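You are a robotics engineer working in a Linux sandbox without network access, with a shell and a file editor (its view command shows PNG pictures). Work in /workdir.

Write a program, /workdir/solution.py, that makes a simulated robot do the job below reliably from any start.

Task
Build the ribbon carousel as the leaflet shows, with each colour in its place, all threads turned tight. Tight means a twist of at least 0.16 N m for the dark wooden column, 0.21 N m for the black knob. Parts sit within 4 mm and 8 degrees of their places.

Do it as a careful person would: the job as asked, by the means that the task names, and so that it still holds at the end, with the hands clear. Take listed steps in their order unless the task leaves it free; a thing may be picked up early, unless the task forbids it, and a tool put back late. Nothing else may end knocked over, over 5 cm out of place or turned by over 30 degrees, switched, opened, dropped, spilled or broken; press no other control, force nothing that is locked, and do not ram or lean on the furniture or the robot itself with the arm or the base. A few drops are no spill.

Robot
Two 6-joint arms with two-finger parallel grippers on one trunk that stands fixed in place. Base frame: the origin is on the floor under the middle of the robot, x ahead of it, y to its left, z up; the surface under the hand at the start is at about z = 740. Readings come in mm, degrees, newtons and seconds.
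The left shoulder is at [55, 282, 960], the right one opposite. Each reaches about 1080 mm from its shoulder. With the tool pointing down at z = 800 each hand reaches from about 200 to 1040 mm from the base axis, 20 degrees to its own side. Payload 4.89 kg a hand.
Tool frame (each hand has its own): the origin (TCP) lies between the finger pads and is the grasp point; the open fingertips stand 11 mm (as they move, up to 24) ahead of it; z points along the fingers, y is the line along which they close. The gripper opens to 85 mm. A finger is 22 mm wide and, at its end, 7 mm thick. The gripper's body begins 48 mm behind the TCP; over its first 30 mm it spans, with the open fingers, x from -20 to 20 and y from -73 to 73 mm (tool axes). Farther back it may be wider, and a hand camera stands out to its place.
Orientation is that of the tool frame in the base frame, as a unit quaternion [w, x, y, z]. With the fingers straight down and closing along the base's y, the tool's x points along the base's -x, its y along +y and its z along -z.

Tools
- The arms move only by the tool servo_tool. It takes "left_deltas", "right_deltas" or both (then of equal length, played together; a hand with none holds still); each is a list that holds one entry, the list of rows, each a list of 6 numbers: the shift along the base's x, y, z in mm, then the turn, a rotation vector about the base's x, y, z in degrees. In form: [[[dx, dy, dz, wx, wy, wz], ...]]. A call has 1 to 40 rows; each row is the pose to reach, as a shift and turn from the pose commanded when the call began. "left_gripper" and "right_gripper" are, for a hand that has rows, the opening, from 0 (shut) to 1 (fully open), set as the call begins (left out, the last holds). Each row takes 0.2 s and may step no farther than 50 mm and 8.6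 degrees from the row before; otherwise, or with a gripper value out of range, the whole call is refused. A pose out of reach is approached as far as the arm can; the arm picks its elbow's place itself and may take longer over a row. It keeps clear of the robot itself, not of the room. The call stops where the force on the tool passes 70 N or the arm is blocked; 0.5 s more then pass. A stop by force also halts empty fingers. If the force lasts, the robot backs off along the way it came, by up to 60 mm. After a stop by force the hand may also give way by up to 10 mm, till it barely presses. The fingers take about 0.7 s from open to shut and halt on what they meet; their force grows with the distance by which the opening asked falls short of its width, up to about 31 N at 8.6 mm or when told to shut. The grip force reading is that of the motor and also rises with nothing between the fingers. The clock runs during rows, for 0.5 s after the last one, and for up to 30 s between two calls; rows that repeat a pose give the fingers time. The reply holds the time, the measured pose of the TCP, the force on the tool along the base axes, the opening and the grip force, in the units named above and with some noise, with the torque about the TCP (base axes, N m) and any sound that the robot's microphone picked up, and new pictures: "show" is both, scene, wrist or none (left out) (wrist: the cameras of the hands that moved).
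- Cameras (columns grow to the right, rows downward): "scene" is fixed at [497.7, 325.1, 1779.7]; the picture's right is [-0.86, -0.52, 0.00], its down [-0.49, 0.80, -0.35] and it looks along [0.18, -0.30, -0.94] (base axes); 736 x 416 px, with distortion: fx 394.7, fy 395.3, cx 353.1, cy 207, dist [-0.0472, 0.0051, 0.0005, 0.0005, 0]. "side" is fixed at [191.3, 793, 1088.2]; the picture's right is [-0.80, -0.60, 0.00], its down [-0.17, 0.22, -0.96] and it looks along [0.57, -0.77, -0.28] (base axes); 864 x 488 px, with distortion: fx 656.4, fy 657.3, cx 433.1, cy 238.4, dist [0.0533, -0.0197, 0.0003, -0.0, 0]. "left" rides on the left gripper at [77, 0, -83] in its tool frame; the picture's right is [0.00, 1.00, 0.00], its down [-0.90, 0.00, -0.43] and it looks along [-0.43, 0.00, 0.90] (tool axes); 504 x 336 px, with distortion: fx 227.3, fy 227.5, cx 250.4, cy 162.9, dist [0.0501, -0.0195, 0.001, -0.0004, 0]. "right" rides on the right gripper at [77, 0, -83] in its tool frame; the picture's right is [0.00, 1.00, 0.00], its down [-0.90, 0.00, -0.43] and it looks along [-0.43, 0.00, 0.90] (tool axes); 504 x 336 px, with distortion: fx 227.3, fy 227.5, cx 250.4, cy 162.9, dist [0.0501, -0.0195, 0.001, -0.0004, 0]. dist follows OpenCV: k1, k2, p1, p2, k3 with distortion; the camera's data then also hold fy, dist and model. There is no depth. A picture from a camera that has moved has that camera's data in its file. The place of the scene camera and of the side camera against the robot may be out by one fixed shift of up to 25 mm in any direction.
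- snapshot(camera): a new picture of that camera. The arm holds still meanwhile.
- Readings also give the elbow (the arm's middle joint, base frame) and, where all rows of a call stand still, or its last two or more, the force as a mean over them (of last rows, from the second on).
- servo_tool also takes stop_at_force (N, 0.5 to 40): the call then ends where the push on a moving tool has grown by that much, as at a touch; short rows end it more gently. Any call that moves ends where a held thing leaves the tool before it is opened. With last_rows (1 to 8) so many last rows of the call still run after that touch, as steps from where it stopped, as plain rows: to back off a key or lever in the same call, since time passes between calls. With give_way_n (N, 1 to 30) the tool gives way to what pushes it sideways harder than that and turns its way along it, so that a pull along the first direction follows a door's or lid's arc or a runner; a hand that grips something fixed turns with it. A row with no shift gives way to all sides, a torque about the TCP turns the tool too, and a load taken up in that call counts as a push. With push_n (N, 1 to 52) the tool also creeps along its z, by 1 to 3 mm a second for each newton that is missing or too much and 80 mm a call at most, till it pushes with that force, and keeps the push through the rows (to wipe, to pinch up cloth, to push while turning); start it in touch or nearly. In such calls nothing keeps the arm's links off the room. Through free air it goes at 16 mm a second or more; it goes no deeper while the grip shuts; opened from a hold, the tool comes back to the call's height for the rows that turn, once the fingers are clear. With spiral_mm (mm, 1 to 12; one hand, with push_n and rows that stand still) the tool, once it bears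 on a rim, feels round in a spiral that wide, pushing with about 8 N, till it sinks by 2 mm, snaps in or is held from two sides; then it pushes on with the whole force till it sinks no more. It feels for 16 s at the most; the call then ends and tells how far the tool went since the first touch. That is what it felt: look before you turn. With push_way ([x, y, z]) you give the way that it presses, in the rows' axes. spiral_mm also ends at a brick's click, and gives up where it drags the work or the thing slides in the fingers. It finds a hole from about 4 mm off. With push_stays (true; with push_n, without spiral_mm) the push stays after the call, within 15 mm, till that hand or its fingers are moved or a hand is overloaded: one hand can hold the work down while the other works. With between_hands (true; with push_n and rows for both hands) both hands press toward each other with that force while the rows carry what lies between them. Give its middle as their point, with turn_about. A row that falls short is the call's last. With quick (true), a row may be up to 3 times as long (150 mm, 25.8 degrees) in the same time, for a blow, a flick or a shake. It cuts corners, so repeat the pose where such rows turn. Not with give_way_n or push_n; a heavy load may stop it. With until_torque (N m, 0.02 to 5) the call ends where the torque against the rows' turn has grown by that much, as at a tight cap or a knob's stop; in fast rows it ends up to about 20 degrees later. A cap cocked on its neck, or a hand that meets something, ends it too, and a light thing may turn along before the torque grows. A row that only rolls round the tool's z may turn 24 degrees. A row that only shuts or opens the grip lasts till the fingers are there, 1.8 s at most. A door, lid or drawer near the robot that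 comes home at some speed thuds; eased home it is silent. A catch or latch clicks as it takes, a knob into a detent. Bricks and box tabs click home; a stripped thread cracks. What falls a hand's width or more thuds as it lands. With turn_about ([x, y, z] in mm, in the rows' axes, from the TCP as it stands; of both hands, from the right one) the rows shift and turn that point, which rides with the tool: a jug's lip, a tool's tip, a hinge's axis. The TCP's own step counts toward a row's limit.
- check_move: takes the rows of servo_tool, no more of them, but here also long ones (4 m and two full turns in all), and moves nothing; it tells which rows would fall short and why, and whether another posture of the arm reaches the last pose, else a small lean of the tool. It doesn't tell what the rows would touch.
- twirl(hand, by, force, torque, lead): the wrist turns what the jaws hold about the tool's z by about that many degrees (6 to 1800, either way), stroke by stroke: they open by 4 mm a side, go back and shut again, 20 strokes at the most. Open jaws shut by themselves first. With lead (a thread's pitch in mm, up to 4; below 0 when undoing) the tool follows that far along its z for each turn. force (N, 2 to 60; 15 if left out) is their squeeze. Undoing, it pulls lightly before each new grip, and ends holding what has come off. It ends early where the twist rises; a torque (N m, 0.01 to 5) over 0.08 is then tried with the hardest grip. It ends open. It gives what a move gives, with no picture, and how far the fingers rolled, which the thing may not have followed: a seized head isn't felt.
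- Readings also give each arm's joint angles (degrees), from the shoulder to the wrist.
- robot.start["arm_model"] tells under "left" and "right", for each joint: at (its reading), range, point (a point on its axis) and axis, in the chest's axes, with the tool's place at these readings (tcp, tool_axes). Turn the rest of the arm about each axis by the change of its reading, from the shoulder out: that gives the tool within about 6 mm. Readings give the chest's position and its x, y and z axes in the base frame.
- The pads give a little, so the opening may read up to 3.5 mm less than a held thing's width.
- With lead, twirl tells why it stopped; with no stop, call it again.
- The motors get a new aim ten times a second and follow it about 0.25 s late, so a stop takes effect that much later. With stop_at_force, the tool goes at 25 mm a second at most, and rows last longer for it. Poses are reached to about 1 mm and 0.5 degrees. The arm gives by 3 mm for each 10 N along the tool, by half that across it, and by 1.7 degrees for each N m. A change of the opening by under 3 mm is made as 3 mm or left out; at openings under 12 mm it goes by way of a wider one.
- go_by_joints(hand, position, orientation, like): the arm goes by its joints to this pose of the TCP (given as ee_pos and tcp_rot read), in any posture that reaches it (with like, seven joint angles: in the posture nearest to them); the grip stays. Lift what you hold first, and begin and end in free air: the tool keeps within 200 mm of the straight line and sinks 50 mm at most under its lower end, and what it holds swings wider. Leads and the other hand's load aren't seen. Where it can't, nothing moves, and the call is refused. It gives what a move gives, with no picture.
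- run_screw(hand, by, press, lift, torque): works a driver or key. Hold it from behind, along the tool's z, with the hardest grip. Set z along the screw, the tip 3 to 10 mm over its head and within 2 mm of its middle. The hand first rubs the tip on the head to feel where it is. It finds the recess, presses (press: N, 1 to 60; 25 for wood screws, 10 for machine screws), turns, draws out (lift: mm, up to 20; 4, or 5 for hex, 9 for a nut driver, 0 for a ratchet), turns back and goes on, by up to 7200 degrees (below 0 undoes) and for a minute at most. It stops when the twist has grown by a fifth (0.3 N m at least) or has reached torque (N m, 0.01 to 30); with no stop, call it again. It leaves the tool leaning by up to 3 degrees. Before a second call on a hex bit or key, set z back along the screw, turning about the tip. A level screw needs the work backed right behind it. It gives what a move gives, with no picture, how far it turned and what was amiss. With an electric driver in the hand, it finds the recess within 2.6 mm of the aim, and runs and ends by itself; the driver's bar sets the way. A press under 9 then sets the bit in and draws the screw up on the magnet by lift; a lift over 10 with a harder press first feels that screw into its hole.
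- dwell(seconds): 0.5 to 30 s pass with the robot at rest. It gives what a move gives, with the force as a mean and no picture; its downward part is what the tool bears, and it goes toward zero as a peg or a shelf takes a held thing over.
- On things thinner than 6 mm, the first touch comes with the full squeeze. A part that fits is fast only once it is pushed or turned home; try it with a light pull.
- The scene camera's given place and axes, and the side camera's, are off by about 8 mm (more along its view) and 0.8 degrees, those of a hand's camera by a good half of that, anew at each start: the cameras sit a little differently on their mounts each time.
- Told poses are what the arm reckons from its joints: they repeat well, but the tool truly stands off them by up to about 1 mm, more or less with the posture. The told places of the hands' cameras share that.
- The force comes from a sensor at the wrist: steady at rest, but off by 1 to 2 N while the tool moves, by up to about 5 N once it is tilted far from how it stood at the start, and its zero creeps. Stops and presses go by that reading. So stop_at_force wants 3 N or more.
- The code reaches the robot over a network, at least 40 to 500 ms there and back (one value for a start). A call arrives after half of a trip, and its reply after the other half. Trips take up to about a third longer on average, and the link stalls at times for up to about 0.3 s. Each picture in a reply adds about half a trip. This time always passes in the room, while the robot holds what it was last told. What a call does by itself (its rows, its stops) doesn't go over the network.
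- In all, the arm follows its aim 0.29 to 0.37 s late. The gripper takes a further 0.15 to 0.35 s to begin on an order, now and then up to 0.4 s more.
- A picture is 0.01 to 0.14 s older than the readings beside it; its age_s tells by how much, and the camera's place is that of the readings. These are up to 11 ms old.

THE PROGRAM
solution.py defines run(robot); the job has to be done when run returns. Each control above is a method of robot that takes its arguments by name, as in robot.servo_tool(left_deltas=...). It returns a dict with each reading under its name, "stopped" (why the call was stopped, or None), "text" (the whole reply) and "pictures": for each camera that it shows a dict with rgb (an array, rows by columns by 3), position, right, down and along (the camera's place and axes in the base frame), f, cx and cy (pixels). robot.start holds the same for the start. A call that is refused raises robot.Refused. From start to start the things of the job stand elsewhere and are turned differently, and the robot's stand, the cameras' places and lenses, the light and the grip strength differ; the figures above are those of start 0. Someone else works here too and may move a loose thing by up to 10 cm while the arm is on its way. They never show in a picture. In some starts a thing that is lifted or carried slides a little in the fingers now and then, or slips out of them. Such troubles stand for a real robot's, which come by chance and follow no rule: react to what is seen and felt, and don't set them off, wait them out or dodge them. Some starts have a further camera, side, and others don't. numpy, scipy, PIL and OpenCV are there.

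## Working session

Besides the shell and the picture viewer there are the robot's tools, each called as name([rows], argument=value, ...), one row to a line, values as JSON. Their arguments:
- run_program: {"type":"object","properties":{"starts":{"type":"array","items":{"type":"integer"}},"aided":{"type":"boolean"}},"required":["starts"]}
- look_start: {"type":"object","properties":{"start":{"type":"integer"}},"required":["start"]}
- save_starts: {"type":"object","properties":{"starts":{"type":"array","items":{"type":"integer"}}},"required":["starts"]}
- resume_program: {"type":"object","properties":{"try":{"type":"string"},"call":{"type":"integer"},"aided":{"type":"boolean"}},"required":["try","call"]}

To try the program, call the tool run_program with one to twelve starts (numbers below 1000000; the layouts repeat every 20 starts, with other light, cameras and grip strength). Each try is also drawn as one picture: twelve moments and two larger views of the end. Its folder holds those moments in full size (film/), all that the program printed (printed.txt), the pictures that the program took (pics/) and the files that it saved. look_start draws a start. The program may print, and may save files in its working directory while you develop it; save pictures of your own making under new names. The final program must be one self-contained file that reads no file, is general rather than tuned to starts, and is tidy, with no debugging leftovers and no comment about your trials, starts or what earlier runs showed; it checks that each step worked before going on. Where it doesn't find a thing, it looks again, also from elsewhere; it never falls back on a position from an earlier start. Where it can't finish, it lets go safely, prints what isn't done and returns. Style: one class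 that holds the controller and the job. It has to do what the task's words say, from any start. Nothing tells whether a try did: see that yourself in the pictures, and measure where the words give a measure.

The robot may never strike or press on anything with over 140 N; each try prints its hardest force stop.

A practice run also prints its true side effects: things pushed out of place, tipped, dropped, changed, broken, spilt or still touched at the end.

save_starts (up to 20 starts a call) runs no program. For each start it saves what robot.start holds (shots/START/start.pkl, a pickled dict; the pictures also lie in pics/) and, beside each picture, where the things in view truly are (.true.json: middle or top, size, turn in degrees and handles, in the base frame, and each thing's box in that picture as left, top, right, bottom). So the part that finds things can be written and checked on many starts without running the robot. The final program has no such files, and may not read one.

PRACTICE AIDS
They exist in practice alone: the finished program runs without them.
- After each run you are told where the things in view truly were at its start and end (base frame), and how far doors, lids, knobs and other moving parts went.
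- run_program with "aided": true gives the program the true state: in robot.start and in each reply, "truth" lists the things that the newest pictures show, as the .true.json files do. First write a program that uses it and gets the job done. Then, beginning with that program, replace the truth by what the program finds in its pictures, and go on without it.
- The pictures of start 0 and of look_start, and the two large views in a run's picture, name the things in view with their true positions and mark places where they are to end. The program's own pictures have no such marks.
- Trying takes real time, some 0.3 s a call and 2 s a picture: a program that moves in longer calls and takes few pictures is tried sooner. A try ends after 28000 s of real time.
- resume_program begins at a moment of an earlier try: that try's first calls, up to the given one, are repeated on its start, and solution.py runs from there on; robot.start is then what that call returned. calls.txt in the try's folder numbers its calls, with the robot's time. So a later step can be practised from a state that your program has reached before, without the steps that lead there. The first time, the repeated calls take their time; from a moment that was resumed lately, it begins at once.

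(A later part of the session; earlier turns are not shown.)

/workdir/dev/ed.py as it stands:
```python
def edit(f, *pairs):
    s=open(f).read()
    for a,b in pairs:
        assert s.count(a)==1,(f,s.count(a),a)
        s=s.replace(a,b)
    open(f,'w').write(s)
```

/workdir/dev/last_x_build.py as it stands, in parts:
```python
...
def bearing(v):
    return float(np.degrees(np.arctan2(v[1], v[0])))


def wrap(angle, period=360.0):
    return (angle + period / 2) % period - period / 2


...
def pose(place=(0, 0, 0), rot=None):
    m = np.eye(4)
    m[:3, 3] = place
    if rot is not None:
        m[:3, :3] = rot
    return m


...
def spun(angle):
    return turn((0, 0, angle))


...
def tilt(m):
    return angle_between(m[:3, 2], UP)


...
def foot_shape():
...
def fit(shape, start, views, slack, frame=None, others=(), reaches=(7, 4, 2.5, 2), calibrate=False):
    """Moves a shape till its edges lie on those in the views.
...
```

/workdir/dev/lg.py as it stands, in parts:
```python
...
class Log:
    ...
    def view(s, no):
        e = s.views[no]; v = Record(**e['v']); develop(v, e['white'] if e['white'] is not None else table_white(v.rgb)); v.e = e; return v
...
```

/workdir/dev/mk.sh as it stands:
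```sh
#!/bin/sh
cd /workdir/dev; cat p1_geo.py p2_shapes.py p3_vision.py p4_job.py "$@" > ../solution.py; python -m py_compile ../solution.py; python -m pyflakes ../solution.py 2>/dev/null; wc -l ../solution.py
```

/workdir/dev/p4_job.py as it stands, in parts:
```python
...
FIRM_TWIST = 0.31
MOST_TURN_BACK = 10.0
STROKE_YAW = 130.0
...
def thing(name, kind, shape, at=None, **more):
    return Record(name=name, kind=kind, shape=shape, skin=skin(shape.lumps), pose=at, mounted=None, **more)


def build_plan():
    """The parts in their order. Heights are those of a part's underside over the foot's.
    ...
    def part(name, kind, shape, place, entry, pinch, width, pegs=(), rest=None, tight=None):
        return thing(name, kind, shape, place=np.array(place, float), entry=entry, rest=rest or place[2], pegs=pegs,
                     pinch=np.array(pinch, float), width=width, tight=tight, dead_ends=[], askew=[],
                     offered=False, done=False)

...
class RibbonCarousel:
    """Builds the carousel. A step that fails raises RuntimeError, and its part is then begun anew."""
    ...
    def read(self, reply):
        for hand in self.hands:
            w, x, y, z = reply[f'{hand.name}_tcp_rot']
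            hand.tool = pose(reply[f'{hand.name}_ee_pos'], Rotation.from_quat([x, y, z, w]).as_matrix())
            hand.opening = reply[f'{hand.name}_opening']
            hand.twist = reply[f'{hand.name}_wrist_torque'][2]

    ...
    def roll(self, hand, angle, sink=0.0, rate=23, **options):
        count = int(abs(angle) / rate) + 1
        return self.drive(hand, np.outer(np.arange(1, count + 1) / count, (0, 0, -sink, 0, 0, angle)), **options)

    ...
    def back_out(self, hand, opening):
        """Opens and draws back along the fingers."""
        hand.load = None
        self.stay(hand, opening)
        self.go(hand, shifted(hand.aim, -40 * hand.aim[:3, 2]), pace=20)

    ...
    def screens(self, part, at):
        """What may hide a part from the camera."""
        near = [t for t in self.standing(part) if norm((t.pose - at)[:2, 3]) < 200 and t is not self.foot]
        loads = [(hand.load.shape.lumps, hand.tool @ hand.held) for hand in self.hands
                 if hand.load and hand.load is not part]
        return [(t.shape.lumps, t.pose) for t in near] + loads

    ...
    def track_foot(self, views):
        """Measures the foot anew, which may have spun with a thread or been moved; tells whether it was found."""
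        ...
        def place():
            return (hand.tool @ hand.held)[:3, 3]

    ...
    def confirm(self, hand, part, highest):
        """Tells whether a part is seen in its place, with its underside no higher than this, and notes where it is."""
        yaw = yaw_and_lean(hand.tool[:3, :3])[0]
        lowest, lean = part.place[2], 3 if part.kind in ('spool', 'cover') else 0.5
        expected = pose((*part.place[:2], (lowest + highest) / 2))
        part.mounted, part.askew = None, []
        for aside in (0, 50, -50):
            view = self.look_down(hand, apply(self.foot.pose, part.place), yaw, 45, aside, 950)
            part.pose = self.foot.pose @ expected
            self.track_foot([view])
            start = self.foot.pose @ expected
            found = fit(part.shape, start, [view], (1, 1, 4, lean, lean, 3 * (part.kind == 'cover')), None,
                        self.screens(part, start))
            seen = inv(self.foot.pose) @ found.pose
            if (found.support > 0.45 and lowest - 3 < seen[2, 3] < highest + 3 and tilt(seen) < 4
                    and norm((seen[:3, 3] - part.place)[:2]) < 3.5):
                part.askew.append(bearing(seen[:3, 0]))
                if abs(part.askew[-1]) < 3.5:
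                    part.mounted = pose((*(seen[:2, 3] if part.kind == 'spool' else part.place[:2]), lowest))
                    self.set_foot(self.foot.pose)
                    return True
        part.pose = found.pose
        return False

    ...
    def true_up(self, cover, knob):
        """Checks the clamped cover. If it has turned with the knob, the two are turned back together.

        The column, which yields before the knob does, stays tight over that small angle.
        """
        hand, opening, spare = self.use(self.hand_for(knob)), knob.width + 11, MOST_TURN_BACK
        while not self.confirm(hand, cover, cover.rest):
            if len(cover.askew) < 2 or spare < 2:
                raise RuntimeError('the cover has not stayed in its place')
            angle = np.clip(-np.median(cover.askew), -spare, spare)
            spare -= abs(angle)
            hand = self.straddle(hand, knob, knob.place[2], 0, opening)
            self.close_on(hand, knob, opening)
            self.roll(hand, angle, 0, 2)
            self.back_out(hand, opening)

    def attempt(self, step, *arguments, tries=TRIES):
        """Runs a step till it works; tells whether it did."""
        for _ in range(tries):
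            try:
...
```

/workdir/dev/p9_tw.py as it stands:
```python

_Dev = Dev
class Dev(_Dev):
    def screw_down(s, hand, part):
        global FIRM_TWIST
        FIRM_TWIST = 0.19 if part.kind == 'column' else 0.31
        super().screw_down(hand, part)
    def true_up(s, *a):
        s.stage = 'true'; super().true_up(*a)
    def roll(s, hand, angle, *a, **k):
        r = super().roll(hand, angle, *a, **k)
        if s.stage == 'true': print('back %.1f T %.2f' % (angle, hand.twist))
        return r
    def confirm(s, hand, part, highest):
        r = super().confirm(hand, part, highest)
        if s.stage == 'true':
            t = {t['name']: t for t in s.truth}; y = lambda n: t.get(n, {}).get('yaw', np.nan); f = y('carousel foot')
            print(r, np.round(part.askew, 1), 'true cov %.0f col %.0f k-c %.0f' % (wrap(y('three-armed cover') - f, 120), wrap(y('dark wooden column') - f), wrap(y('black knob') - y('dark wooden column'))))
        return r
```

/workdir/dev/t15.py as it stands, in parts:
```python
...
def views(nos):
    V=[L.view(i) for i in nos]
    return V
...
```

```bash
cd /workdir/dev; cat > tw7.py <<'EOF'
from lg import *
import glob,sys
from multiprocessing import Pool
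exec(open('p4_job.py').read())
def job(run):
    L=Log(run); out=[]
    J=RibbonCarousel.__new__(RibbonCarousel); J.left,J.right=J.hands=[Record(load=None) for _ in range(2)]
    J.foot=thing('foot','foot',foot_shape()); J.parts=build_plan(); J.fixtures=[]; cover=J.parts[-2]
    vs=[i for i,e in enumerate(L.views) if e['v'].get('fr')=='confirm' and e['stage'] in('true','black knob')]
    vs=[i for i in vs if L.views[i]['stage']=='true'] or vs[-1:]
    for i in vs:
        e=L.views[i]; t={t['name']:t for t in e['truth']}; f,c=t.get('carousel foot'),t.get('three-armed cover')
        v=L.view(i); J.foot.pose=e['poses']['foot']
        for p in J.parts: p.mounted=pose(p.place)
        cover.mounted=None; cover.pose=J.foot.pose@pose(cover.place)
        J.track_foot([v]); foot=J.foot.pose; res=[]
        for s in (0,-5,-10,-15,5):
            st=foot@pose(cover.place,spun(s))
            r=fit(cover.shape,st,[v],(1,1,4,3,3,3),None,J.screens(cover,st)); seen=inv(foot)@r.pose
            res.append((r.support,bearing(seen[:3,0]),tilt(seen),norm((seen[:3,3]-cover.place)[:2]),seen[2,3]-125))
        b=max(res)
        out.append('%+.0f/%+.1f s%.2f t%.1f d%.1f z%.1f fe%+.1f'%(wrap(c['yaw']-f['yaw'],120),b[1],b[0],b[2],b[3],b[4],wrap(bearing(foot[:3,0])-f['yaw']-90)))
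    return run+' '+' | '.join(out)
runs=[d.split('/')[-1] for d in sorted(sum([glob.glob(f'/workdir/runs/{a}_start*') for a in sys.argv[1:]],[]))]
with Pool(4) as p: print('\n'.join(p.map(job,runs)))
EOF
OMP_NUM_THREADS=1 python tw7.py 031 024
```

```text
024_start156 +1/+0.3 s0.82 t0.3 d0.4 z-0.2 fe+0.2
024_start158 +0/-0.0 s0.85 t0.4 d0.9 z0.1 fe-0.7
024_start224 +0/+0.0 s0.82 t0.3 d0.3 z-0.9 fe-0.6
024_start85 +0/+0.0 s0.82 t0.2 d0.5 z-0.4 fe-0.4
024_start91 -1/-0.2 s0.88 t0.6 d0.9 z-0.3 fe-0.6
024_start92 -1/-1.0 s0.88 t0.3 d0.4 z-0.7 fe+0.1
024_start94 +0/-0.3 s0.84 t1.6 d1.0 z-0.3 fe+0.6
024_start98 +0/+0.3 s0.84 t1.1 d0.9 z-0.3 fe-0.5
031_start156 -7/-7.7 s0.81 t0.3 d0.7 z-0.5 fe+0.1 | -7/-7.7 s0.89 t0.4 d0.7 z-0.5 fe+0.2 | -7/-7.5 s0.84 t0.7 d0.7 z-1.1 fe+0.1 | +0/-0.7 s0.88 t0.5 d0.7 z-0.1 fe+0.4
031_start171 -9/-8.4 s0.86 t0.6 d0.8 z-0.3 fe-0.5 | -9/-8.5 s0.88 t0.5 d0.8 z-0.4 fe-0.5 | -9/-8.2 s0.81 t0.3 d0.7 z-0.5 fe-0.7
031_start81 -8/-8.0 s0.83 t0.9 d1.3 z-0.3 fe+0.0 | -8/-8.1 s0.86 t0.8 d1.1 z-0.2 fe-0.1 | -8/-7.7 s0.81 t0.1 d1.1 z-0.2 fe-0.3
031_start83 -10/-9.7 s0.83 t0.6 d0.5 z-0.4 fe-0.1 | -10/-9.3 s0.87 t0.3 d0.5 z-0.8 fe-0.4 | -10/-9.5 s0.81 t0.1 d0.6 z-0.1 fe-0.2
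031_start84 -11/-11.4 s0.78 t0.3 d0.6 z-0.6 fe+0.7 | -11/-11.0 s0.80 t1.1 d0.5 z-0.3 fe+0.4 | -11/-11.7 s0.81 t1.5 d0.6 z-1.1 fe+0.6
031_start91 -11/-10.3 s0.83 t0.8 d0.8 z-0.2 fe-0.9 | -11/-10.6 s0.86 t0.5 d0.6 z-0.6 fe-0.7 | -11/-10.4 s0.80 t0.0 d0.7 z-0.6 fe-0.8
031_start94 -11/-11.5 s0.78 t1.1 d0.7 z-0.4 fe+0.6 | -11/-11.4 s0.85 t0.4 d0.6 z-0.5 fe+0.6 | -11/-11.2 s0.81 t0.2 d0.8 z0.1 fe+0.5
031_start98 -13/-13.1 s0.80 t0.5 d1.0 z-0.0 fe-0.5 | -13/-13.3 s0.80 t1.1 d0.7 z-0.5 fe-0.6 | -13/-12.9 s0.80 t0.0 d0.9 z-0.5 fe-0.6
```

```bash
cd /workdir/dev; python - <<'EOF'
from ed import edit
edit('p4_job.py',
('MOST_TURN_BACK = 10.0','MOST_TURN_BACK = 11.0'),
('''        expected = pose((*part.place[:2], (lowest + highest) / 2))
''','''        spins, spin_slack = ((0, -5, -10, -15, 5), 3) if part.kind == 'cover' else ((0,), 0)
        expected = pose((*part.place[:2], (lowest + highest) / 2))
'''),
('''            start = self.foot.pose @ expected
            found = fit(part.shape, start, [view], (1, 1, 4, lean, lean, 3 * (part.kind == 'cover')), None,
                        self.screens(part, start))
''','''            start = self.foot.pose @ expected
            found = max((fit(part.shape, start @ pose(rot=spun(spin)), [view], (1, 1, 4, lean, lean, spin_slack), None,
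                             self.screens(part, start)) for spin in spins), key=lambda f: f.support)
'''))
EOF
sh mk.sh p9_dev.py p9_tw.py; grep -n "def confirm" -A30 p4_job.py
```

```text
1496 ../solution.py
687:    def confirm(self, hand, part, highest):
688-        """Tells whether a part is seen in its place, with its underside no higher than this, and notes where it is."""
689-        yaw = yaw_and_lean(hand.tool[:3, :3])[0]
690-        lowest, lean = part.place[2], 3 if part.kind in ('spool', 'cover') else 0.5
691-        spins, spin_slack = ((0, -5, -10, -15, 5), 3) if part.kind == 'cover' else ((0,), 0)
692-        expected = pose((*part.place[:2], (lowest + highest) / 2))
693-        part.mounted, part.askew = None, []
694-        for aside in (0, 50, -50):
695-            view = self.look_down(hand, apply(self.foot.pose, part.place), yaw, 45, aside, 950)
696-            part.pose = self.foot.pose @ expected
697-            self.track_foot([view])
698-            start = self.foot.pose @ expected
699-            found = max((fit(part.shape, start @ pose(rot=spun(spin)), [view], (1, 1, 4, lean, lean, spin_slack), None,
700-                             self.screens(part, start)) for spin in spins), key=lambda f: f.support)
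701-            seen = inv(self.foot.pose) @ found.pose
702-            if (found.support > 0.45 and lowest - 3 < seen[2, 3] < highest + 3 and tilt(seen) < 4
703-                    and norm((seen[:3, 3] - part.place)[:2]) < 3.5):
704-                part.askew.append(bearing(seen[:3, 0]))
705-                if abs(part.askew[-1]) < 3.5:
706-                    part.mounted = pose((*(seen[:2, 3] if part.kind == 'spool' else part.place[:2]), lowest))
707-                    self.set_foot(self.foot.pose)
708-                    return True
709-        part.pose = found.pose
710-        return False
711-
712-    def steady_twist(self, hand):
713-        readings = []
714-        for _ in range(3):
715-            self.stay(hand)
716-            readings.append(hand.twist)
717-        return np.mean(readings)
```

run_program(starts=[81,94,98,171,84,86], aided=true)

```text
start 81: the program ran to its end; ended at 1149 s after 597 calls; force stops 0; side effects: none; picture: runs/032_start81/film.png
truly, at the start (base frame, mm): carousel foot middle [702.0, -9.0, 758.0], turned -135.0 degrees; wooden spindle middle [592.0, -378.0, 807.0], turned -91.0 degrees; wooden spindle middle [667.0, -379.0, 807.0], turned -91.0 degrees; wooden spindle middle [742.0, -380.0, 807.0], turned -91.0 degrees; purple ribbon spool middle [533.0, 214.0, 766.0], turned 129.0 degrees; yellow ribbon spool middle [658.0, 328.0, 765.0], turned -1.0 degrees; red ribbon spool middle [707.0, 238.0, 761.0], turned -92.0 degrees; teal ribbon spool middle [576.0, 400.0, 760.0], turned -120.0 degrees; pink ribbon spool middle [657.0, 401.0, 756.0], turned -106.0 degrees; blue ribbon spool middle [733.0, 349.0, 761.0], turned 148.0 degrees; orange ribbon spool middle [788.0, 246.0, 760.0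], turned -113.0 degrees; green ribbon spool middle [637.0, 240.0, 756.0], turned 163.0 degrees; three-armed cover middle [803.0, -256.0, 760.0], turned -91.0 degrees; dark wooden column middle [653.0, -299.0, 808.0], turned -91.0 degrees; black knob middle [564.0, -194.0, 758.0], turned -178.0 degrees; ribbon spool board middle [710.0, 320.0, 743.0], turned -92.0 degrees
truly, at the end (base frame, mm): carousel foot middle [702.0, -9.0, 758.0], turned -135.0 degrees; wooden spindle middle [650.0, -23.0, 821.0], turned -98.0 degrees; wooden spindle middle [741.0, -47.0, 821.0], turned -89.0 degrees; wooden spindle middle [717.0, 43.0, 821.0], turned -101.0 degrees; purple ribbon spool middle [741.0, -48.0, 797.0], turned 106.0 degrees; yellow ribbon spool middle [741.0, -47.0, 837.0], turned -7.0 degrees; red ribbon spool middle [717.0, 43.0, 791.0], turned -35.0 degrees; teal ribbon spool middle [716.0, 43.0, 820.0], turned -76.0 degrees; pink ribbon spool middle [717.0, 43.0, 844.0], turned -75.0 degrees; blue ribbon spool middle [650.0, -22.0, 791.0], turned 147.0 degrees; orange ribbon spool middle [651.0, -23.0, 820.0], turned -113.0 degrees; green ribbon spool middle [650.0, -23.0, 844.0], turned 163.0 degrees; three-armed cover middle [706.0, 4.0, 869.0], turned -16.0 degrees; dark wooden column middle [702.0, -9.0, 823.0], turned -85.0 degrees; black knob middle [702.0, -9.0, 886.0], turned 171.0 degrees; closet door middle [577.0, -716.0, 1056.0], slid to 880.0 (shut 0.0, open 880.0)
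truly, parts that move: closet door slides from 0 (shut) to 880 (open) mm: 880 at the start, 880 to 880 on the way, 880 at the end
Trouble: the yellow spool has moved.
False [-7.  -7.2 -7. ] true cov -7 col 44 k-c -105
back 7.0 T -0.26
True [-0.7] true cov -1 col 50 k-c -104
The carousel is built.

start 94: the program ran to its end; ended at 1278 s after 656 calls; force stops 0; side effects: none; picture: runs/032_start94/film.png
truly, at the start (base frame, mm): carousel foot middle [601.0, 81.0, 758.0], turned -41.0 degrees; wooden spindle middle [539.0, -279.0, 807.0], turned -91.0 degrees; wooden spindle middle [614.0, -281.0, 807.0], turned -91.0 degrees; wooden spindle middle [689.0, -283.0, 807.0], turned -91.0 degrees; purple ribbon spool middle [491.0, 457.0, 767.0], turned 20.0 degrees; yellow ribbon spool middle [742.0, 338.0, 765.0], turned 77.0 degrees; red ribbon spool middle [655.0, 333.0, 761.0], turned -90.0 degrees; teal ribbon spool middle [719.0, 548.0, 759.0], turned -96.0 degrees; pink ribbon spool middle [621.0, 486.0, 756.0], turned -54.0 degrees; blue ribbon spool middle [655.0, 415.0, 761.0], turned -90.0 degrees; orange ribbon spool middle [727.0, 473.0, 760.0], turned -147.0 degrees; green ribbon spool middle [534.0, 285.0, 755.0], turned 115.0 degrees; three-armed cover middle [751.0, -159.0, 760.0], turned -91.0 degrees; dark wooden column middle [601.0, -201.0, 808.0], turned -91.0 degrees; black knob middle [628.0, -102.0, 758.0], turned -5.0 degrees; ribbon spool board middle [655.0, 415.0, 743.0], turned -90.0 degrees
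truly, at the end (base frame, mm): carousel foot middle [601.0, 81.0, 758.0], turned -42.0 degrees; wooden spindle middle [617.0, 30.0, 821.0], turned -76.0 degrees; wooden spindle middle [548.0, 93.0, 821.0], turned -96.0 degrees; wooden spindle middle [638.0, 121.0, 821.0], turned -98.0 degrees; purple ribbon spool middle [638.0, 121.0, 797.0], turned 21.0 degrees; yellow ribbon spool middle [638.0, 122.0, 837.0], turned 80.0 degrees; red ribbon spool middle [548.0, 93.0, 791.0], turned -86.0 degrees; teal ribbon spool middle [548.0, 93.0, 820.0], turned -127.0 degrees; pink ribbon spool middle [549.0, 94.0, 844.0], turned -51.0 degrees; blue ribbon spool middle [617.0, 29.0, 791.0], turned -117.0 degrees; orange ribbon spool middle [617.0, 30.0, 820.0], turned -165.0 degrees; green ribbon spool middle [617.0, 30.0, 844.0], turned 87.0 degrees; three-armed cover middle [611.0, 92.0, 869.0], turned -43.0 degrees; dark wooden column middle [601.0, 81.0, 823.0], turned -118.0 degrees; black knob middle [601.0, 81.0, 886.0], turned -20.0 degrees; closet door middle [527.0, -616.0, 1056.0], slid to 880.0 (shut 0.0, open 880.0)
truly, parts that move: closet door slides from 0 (shut) to 880 (open) mm: 880 at the start, 880 to 880 on the way, 880 at the end
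Trouble: the dark wooden column left the fingers.
Trouble: the orange spool left the fingers.
Trouble: the teal spool left the fingers.
False [-12.4 -12.4 -12.5] true cov -12 col -86 k-c 97
back 11.0 T -0.23
True [-2.] true cov -1 col -76 k-c 98
The carousel is built.

start 98: the program ran to its end; ended at 1230 s after 592 calls; force stops 0; side effects: none; picture: runs/032_start98/film.png
truly, at the start (base frame, mm): carousel foot middle [699.0, 93.0, 758.0], turned -110.0 degrees; wooden spindle middle [539.0, -298.0, 807.0], turned -93.0 degrees; wooden spindle middle [614.0, -301.0, 807.0], turned -93.0 degrees; wooden spindle middle [688.0, -305.0, 807.0], turned -93.0 degrees; purple ribbon spool middle [539.0, 460.0, 767.0], turned 2.0 degrees; yellow ribbon spool middle [711.0, 489.0, 765.0], turned 87.0 degrees; red ribbon spool middle [723.0, 325.0, 761.0], turned 3.0 degrees; teal ribbon spool middle [555.0, 526.0, 760.0], turned -92.0 degrees; pink ribbon spool middle [625.0, 527.0, 756.0], turned -160.0 degrees; blue ribbon spool middle [638.0, 420.0, 761.0], turned 69.0 degrees; orange ribbon spool middle [753.0, 416.0, 760.0], turned 136.0 degrees; green ribbon spool middle [565.0, 286.0, 755.0], turned 69.0 degrees; three-armed cover middle [753.0, -183.0, 760.0], turned -93.0 degrees; dark wooden column middle [603.0, -221.0, 808.0], turned -93.0 degrees; black knob middle [489.0, -343.0, 752.0], turned 124.0 degrees; ribbon spool board middle [667.0, 416.0, 743.0], turned -92.0 degrees
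truly, at the end (base frame, mm): carousel foot middle [699.0, 92.0, 758.0], turned -110.0 degrees; wooden spindle middle [749.0, 73.0, 821.0], turned -99.0 degrees; wooden spindle middle [657.0, 58.0, 821.0], turned -99.0 degrees; wooden spindle middle [690.0, 145.0, 821.0], turned -75.0 degrees; purple ribbon spool middle [749.0, 73.0, 797.0], turned -32.0 degrees; yellow ribbon spool middle [749.0, 73.0, 837.0], turned 82.0 degrees; red ribbon spool middle [690.0, 145.0, 791.0], turned -31.0 degrees; teal ribbon spool middle [691.0, 145.0, 820.0], turned -141.0 degrees; pink ribbon spool middle [691.0, 145.0, 844.0], turned 165.0 degrees; blue ribbon spool middle [658.0, 59.0, 791.0], turned 81.0 degrees; orange ribbon spool middle [657.0, 58.0, 820.0], turned 145.0 degrees; green ribbon spool middle [657.0, 59.0, 844.0], turned 65.0 degrees; three-armed cover middle [697.0, 105.0, 869.0], turned 9.0 degrees; dark wooden column middle [699.0, 92.0, 823.0], turned -89.0 degrees; black knob middle [699.0, 92.0, 886.0], turned 112.0 degrees; closet door middle [527.0, -616.0, 1056.0], slid to 880.0 (shut 0.0, open 880.0)
truly, parts that move: closet door slides from 0 (shut) to 880 (open) mm: 880 at the start, 880 to 880 on the way, 880 at the end
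False [ -9.8 -10.2  -9.7] true cov -10 col 12 k-c -160
back 9.8 T -0.24
True [-0.5] true cov -1 col 21 k-c -159
The carousel is built.

start 171: the program ran to its end; ended at 1229 s after 628 calls; force stops 0; side effects: none; picture: runs/032_start171/film.png
truly, at the start (base frame, mm): carousel foot middle [678.0, 82.0, 758.0], turned -110.0 degrees; wooden spindle middle [585.0, -305.0, 807.0], turned -90.0 degrees; wooden spindle middle [660.0, -305.0, 807.0], turned -90.0 degrees; wooden spindle middle [735.0, -305.0, 807.0], turned -90.0 degrees; purple ribbon spool middle [565.0, 328.0, 767.0], turned -39.0 degrees; yellow ribbon spool middle [745.0, 511.0, 765.0], turned 28.0 degrees; red ribbon spool middle [664.0, 335.0, 761.0], turned -168.0 degrees; teal ribbon spool middle [572.0, 531.0, 760.0], turned 7.0 degrees; pink ribbon spool middle [803.0, 345.0, 756.0], turned 52.0 degrees; blue ribbon spool middle [716.0, 418.0, 761.0], turned -141.0 degrees; orange ribbon spool middle [788.0, 433.0, 760.0], turned 179.0 degrees; green ribbon spool middle [654.0, 532.0, 756.0], turned 31.0 degrees; three-armed cover middle [794.0, -180.0, 760.0], turned -90.0 degrees; dark wooden column middle [645.0, -225.0, 808.0], turned -90.0 degrees; black knob middle [576.0, -64.0, 755.0], turned -167.0 degrees; ribbon spool board middle [701.0, 418.0, 743.0], turned -92.0 degrees
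truly, at the end (base frame, mm): carousel foot middle [678.0, 84.0, 758.0], turned -112.0 degrees; wooden spindle middle [635.0, 51.0, 821.0], turned -99.0 degrees; wooden spindle middle [671.0, 137.0, 821.0], turned -77.0 degrees; wooden spindle middle [728.0, 64.0, 821.0], turned -104.0 degrees; purple ribbon spool middle [728.0, 63.0, 797.0], turned -51.0 degrees; yellow ribbon spool middle [728.0, 63.0, 837.0], turned 23.0 degrees; red ribbon spool middle [671.0, 137.0, 791.0], turned 158.0 degrees; teal ribbon spool middle [671.0, 137.0, 820.0], turned -41.0 degrees; pink ribbon spool middle [671.0, 137.0, 844.0], turned 15.0 degrees; blue ribbon spool middle [635.0, 51.0, 791.0], turned -146.0 degrees; orange ribbon spool middle [634.0, 51.0, 820.0], turned -173.0 degrees; green ribbon spool middle [634.0, 51.0, 844.0], turned 19.0 degrees; three-armed cover middle [676.0, 98.0, 869.0], turned 8.0 degrees; dark wooden column middle [678.0, 84.0, 823.0], turned -93.0 degrees; black knob middle [678.0, 84.0, 886.0], turned 113.0 degrees; closet door middle [577.0, -616.0, 1056.0], slid to 880.0 (shut 0.0, open 880.0)
truly, parts that move: closet door slides from 0 (shut) to 880 (open) mm: 880 at the start, 880 to 880 on the way, 880 at the end
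Trouble: the yellow spool has moved.
False [-5.3 -5.5 -5.2] true cov -5 col 15 k-c -155
back 5.3 T -0.27
True [-0.7] true cov 0 col 19 k-c -154
The carousel is built.

start 84: the program ran to its end; ended at 1353 s after 597 calls; force stops 0; side effects: none; picture: runs/032_start84/film.png
truly, at the start (base frame, mm): carousel foot middle [651.0, 14.0, 758.0], turned 34.0 degrees; wooden spindle middle [587.0, -342.0, 807.0], turned -91.0 degrees; wooden spindle middle [662.0, -343.0, 807.0], turned -91.0 degrees; wooden spindle middle [737.0, -344.0, 807.0], turned -91.0 degrees; purple ribbon spool middle [623.0, 272.0, 767.0], turned -22.0 degrees; yellow ribbon spool middle [807.0, 422.0, 765.0], turned -13.0 degrees; red ribbon spool middle [701.0, 289.0, 761.0], turned -88.0 degrees; teal ribbon spool middle [574.0, 481.0, 760.0], turned 72.0 degrees; pink ribbon spool middle [657.0, 462.0, 756.0], turned 137.0 degrees; blue ribbon spool middle [698.0, 371.0, 761.0], turned -88.0 degrees; orange ribbon spool middle [769.0, 349.0, 760.0], turned -179.0 degrees; green ribbon spool middle [529.0, 312.0, 755.0], turned 98.0 degrees; three-armed cover middle [798.0, -220.0, 760.0], turned -91.0 degrees; dark wooden column middle [649.0, -262.0, 808.0], turned -91.0 degrees; black knob middle [798.0, -321.0, 758.0], turned 129.0 degrees; ribbon spool board middle [698.0, 371.0, 743.0], turned -88.0 degrees
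truly, at the end (base frame, mm): carousel foot middle [651.0, 14.0, 758.0], turned 34.0 degrees; wooden spindle middle [705.0, 17.0, 822.0], turned -90.0 degrees; wooden spindle middle [623.0, 60.0, 822.0], turned -112.0 degrees; wooden spindle middle [626.0, -33.0, 821.0], turned -67.0 degrees; purple ribbon spool middle [622.0, 60.0, 797.0], turned -32.0 degrees; yellow ribbon spool middle [623.0, 61.0, 837.0], turned -26.0 degrees; red ribbon spool middle [626.0, -33.0, 791.0], turned -50.0 degrees; teal ribbon spool middle [626.0, -33.0, 820.0], turned 94.0 degrees; pink ribbon spool middle [625.0, -33.0, 844.0], turned 155.0 degrees; blue ribbon spool middle [705.0, 17.0, 791.0], turned -84.0 degrees; orange ribbon spool middle [704.0, 16.0, 820.0], turned -176.0 degrees; green ribbon spool middle [705.0, 16.0, 844.0], turned 101.0 degrees; three-armed cover middle [645.0, 3.0, 869.0], turned 152.0 degrees; dark wooden column middle [651.0, 14.0, 823.0], turned -76.0 degrees; black knob middle [651.0, 14.0, 886.0], turned 125.0 degrees; closet door middle [577.0, -666.0, 1056.0], slid to 880.0 (shut 0.0, open 880.0)
truly, parts that move: closet door slides from 0 (shut) to 880 (open) mm: 880 at the start, 880 to 880 on the way, 880 at the end
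Trouble: the red spool has moved.
False [-12.2 -12.  -12.2] true cov -12 col -120 k-c -159
back 11.0 T -0.24
True [-1.6] true cov -2 col -110 k-c -159
The carousel is built.

start 86: the program ran to its end; ended at 1367 s after 617 calls; force stops 0; side effects: none; picture: runs/032_start86/film.png
truly, at the start (base frame, mm): carousel foot middle [791.0, -35.0, 758.0], turned -1.0 degrees; wooden spindle middle [622.0, -423.0, 807.0], turned -101.0 degrees; wooden spindle middle [695.0, -437.0, 807.0], turned -101.0 degrees; wooden spindle middle [769.0, -452.0, 807.0], turned -101.0 degrees; purple ribbon spool middle [926.0, 334.0, 766.0], turned -82.0 degrees; yellow ribbon spool middle [831.0, 325.0, 765.0], turned 14.0 degrees; red ribbon spool middle [711.0, 203.0, 761.0], turned 87.0 degrees; teal ribbon spool middle [683.0, 397.0, 759.0], turned 180.0 degrees; pink ribbon spool middle [755.0, 347.0, 756.0], turned -90.0 degrees; blue ribbon spool middle [755.0, 265.0, 761.0], turned -90.0 degrees; orange ribbon spool middle [840.0, 243.0, 760.0], turned 54.0 degrees; green ribbon spool middle [592.0, 136.0, 755.0], turned 70.0 degrees; three-armed cover middle [851.0, -340.0, 760.0], turned -101.0 degrees; dark wooden column middle [696.0, -356.0, 808.0], turned -101.0 degrees; black knob middle [717.0, -230.0, 758.0], turned 177.0 degrees; carousel parts board middle [757.0, -358.0, 751.0], turned -101.0 degrees
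truly, at the end (base frame, mm): carousel foot middle [791.0, -35.0, 758.0], turned 0.0 degrees; wooden spindle middle [743.0, -61.0, 821.0], turned -101.0 degrees; wooden spindle middle [791.0, 19.0, 821.0], turned -101.0 degrees; wooden spindle middle [837.0, -62.0, 821.0], turned -79.0 degrees; purple ribbon spool middle [791.0, 19.0, 797.0], turned -122.0 degrees; yellow ribbon spool middle [791.0, 19.0, 837.0], turned 60.0 degrees; red ribbon spool middle [743.0, -61.0, 791.0], turned 85.0 degrees; teal ribbon spool middle [743.0, -61.0, 820.0], turned 135.0 degrees; pink ribbon spool middle [742.0, -60.0, 844.0], turned -89.0 degrees; blue ribbon spool middle [837.0, -63.0, 791.0], turned -104.0 degrees; orange ribbon spool middle [837.0, -63.0, 820.0], turned 37.0 degrees; green ribbon spool middle [836.0, -63.0, 844.0], turned 66.0 degrees; three-armed cover middle [778.0, -41.0, 869.0], turned 119.0 degrees; dark wooden column middle [791.0, -35.0, 823.0], turned -96.0 degrees; black knob middle [791.0, -35.0, 886.0], turned 158.0 degrees; carousel parts board middle [757.0, -358.0, 751.0], turned -101.0 degrees
Trouble: the blue spool has moved.
False [-6.4 -6.5 -6.5] true cov -7 col -101 k-c -107
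back 6.5 T -0.27
True [-0.8] true cov -1 col -96 k-c -106
The carousel is built.
```

```bash
cd /workdir/dev; python - <<'EOF'
from ed import edit
edit('p4_job.py',
('''            self.roll(hand, angle, 0, 2)
            self.back_out(hand, opening)
''','''            self.roll(hand, angle, 0, 2)
            resistance = abs(hand.twist)
            self.back_out(hand, opening)
            if resistance < knob.pegs[0].tight:
                raise RuntimeError('a thread has come loose under the cover')
'''))
EOF
sh mk.sh; cp ../solution.py sol_033.py; cd ..; md5sum solution.py; diff dev/sol_025.py solution.py; awk 'length>120' solution.py | wc -l; grep -n "open(\|pickle\|truth\|print(" solution.py
```

```text
1407 ../solution.py
b192d9f60f224dc2655c32cca0120a04  solution.py
583a584
> MOST_TURN_BACK = 11.0
609,610c610,611
<                      pinch=np.array(pinch, float), width=width, tight=tight, dead_ends=[], offered=False,
<                      done=False)
---
>                      pinch=np.array(pinch, float), width=width, tight=tight, dead_ends=[], askew=[],
>                      offered=False, done=False)
1264a1266
>         spins, spin_slack = ((0, -5, -10, -15, 5), 3) if part.kind == 'cover' else ((0,), 0)
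1266c1268
<         part.mounted = None
---
>         part.mounted, part.askew = None, []
1272,1273c1274,1275
<             found = fit(part.shape, start, [view], (1, 1, 4, lean, lean, 3 * (part.kind == 'cover')), None,
<                         self.screens(part, start))
---
>             found = max((fit(part.shape, start @ pose(rot=spun(spin)), [view], (1, 1, 4, lean, lean, spin_slack), None,
>                              self.screens(part, start)) for spin in spins), key=lambda f: f.support)
1276,1279c1278,1283
<                     and norm((seen[:3, 3] - part.place)[:2]) < 3.5 and abs(bearing(seen[:3, 0])) < 4.5):
<                 part.mounted = pose((*(seen[:2, 3] if part.kind == 'spool' else part.place[:2]), lowest))
<                 self.set_foot(self.foot.pose)
<                 return True
---
>                     and norm((seen[:3, 3] - part.place)[:2]) < 3.5):
>                 part.askew.append(bearing(seen[:3, 0]))
>                 if abs(part.askew[-1]) < 3.5:
>                     part.mounted = pose((*(seen[:2, 3] if part.kind == 'spool' else part.place[:2]), lowest))
>                     self.set_foot(self.foot.pose)
>                     return True
1289a1294,1310
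>     def thread_grip(self, part, height, yaw=STROKE_YAW):
>         """The hand's pose round a part on the foot's axis whose underside is at this height."""
>         return pose(self.foot.pose[:3, 3] + (height + part.pinch[2] + PAD_OFFSET) * UP, tool_axes(yaw))
> 
>     def straddle(self, hand, part, height, yaw, opening):
>         """Brings open fingers round such a part, those of the other hand if need be, and tells whose."""
>         if not in_reach(hand, self.thread_grip(part, part.rest + 10)):
>             hand = self.use(self.other(hand))
>             self.look_at_foot(hand, 0)
>         grip = self.thread_grip(part, height, yaw)
>         self.travel(hand, shifted(grip, 32 * UP), opening)
>         self.reach(hand, shifted(grip, 32 * UP))
>         if self.feel(hand, [(grip[:3, 3], 8)], 4):
>             self.back_out(hand, opening)
>             raise RuntimeError(f'the fingers did not get round the {part.name}')
>         return hand
> 
1296,1308c1317
< 
<         def grip(sunk):
<             height = part.rest - sunk + part.pinch[2] + PAD_OFFSET
<             return pose(self.foot.pose[:3, 3] + height * UP, tool_axes(STROKE_YAW))
< 
<         if not in_reach(hand, grip(-10)):
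<             hand = self.use(self.other(hand))
<             self.look_at_foot(hand, 0)
<         self.travel(hand, grip(-32), opening)
<         self.reach(hand, grip(-32))
<         if self.feel(hand, [(grip(0)[:3, 3], 8)], 4):
<             self.back_out(hand, opening)
<             raise RuntimeError(f'the fingers did not get round the {part.name}')
---
>         hand = self.straddle(hand, part, part.rest, STROKE_YAW, opening)
1335c1344
<             self.roll(hand, STROKE_YAW - yaw, (hand.aim - grip(sunk))[2, 3])
---
>             self.roll(hand, STROKE_YAW - yaw, (hand.aim - self.thread_grip(part, part.rest - sunk))[2, 3])
1353,1355c1362,1379
<     def inspect(self, part):
<         if not self.confirm(self.use(self.hand_for(part)), part, part.rest):
<             raise RuntimeError(f'the {part.name} has not stayed in its place')
---
>     def true_up(self, cover, knob):
>         """Checks the clamped cover. If it has turned with the knob, the two are turned back together.
> 
>         The column, which yields before the knob does, stays tight over that small angle.
>         """
>         hand, opening, spare = self.use(self.hand_for(knob)), knob.width + 11, MOST_TURN_BACK
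>         while not self.confirm(hand, cover, cover.rest):
>             if len(cover.askew) < 2 or spare < 2:
>                 raise RuntimeError('the cover has not stayed in its place')
>             angle = np.clip(-np.median(cover.askew), -spare, spare)
>             spare -= abs(angle)
>             hand = self.straddle(hand, knob, knob.place[2], 0, opening)
>             self.close_on(hand, knob, opening)
>             self.roll(hand, angle, 0, 2)
>             resistance = abs(hand.twist)
>             self.back_out(hand, opening)
>             if resistance < knob.pegs[0].tight:
>                 raise RuntimeError('a thread has come loose under the cover')
1374,1375c1398,1399
<                 cover = self.parts[-2]
<                 cover.done = self.attempt(self.inspect, cover, tries=1)
---
>                 cover, knob = self.parts[-2:]
>                 cover.done = self.attempt(self.true_up, cover, knob, tries=1)
0
1388:                print(f'Trouble: {trouble}.')
1403:        print('Not done: ' + ', '.join(missing) + '.' if missing else 'The carousel is built.')
```

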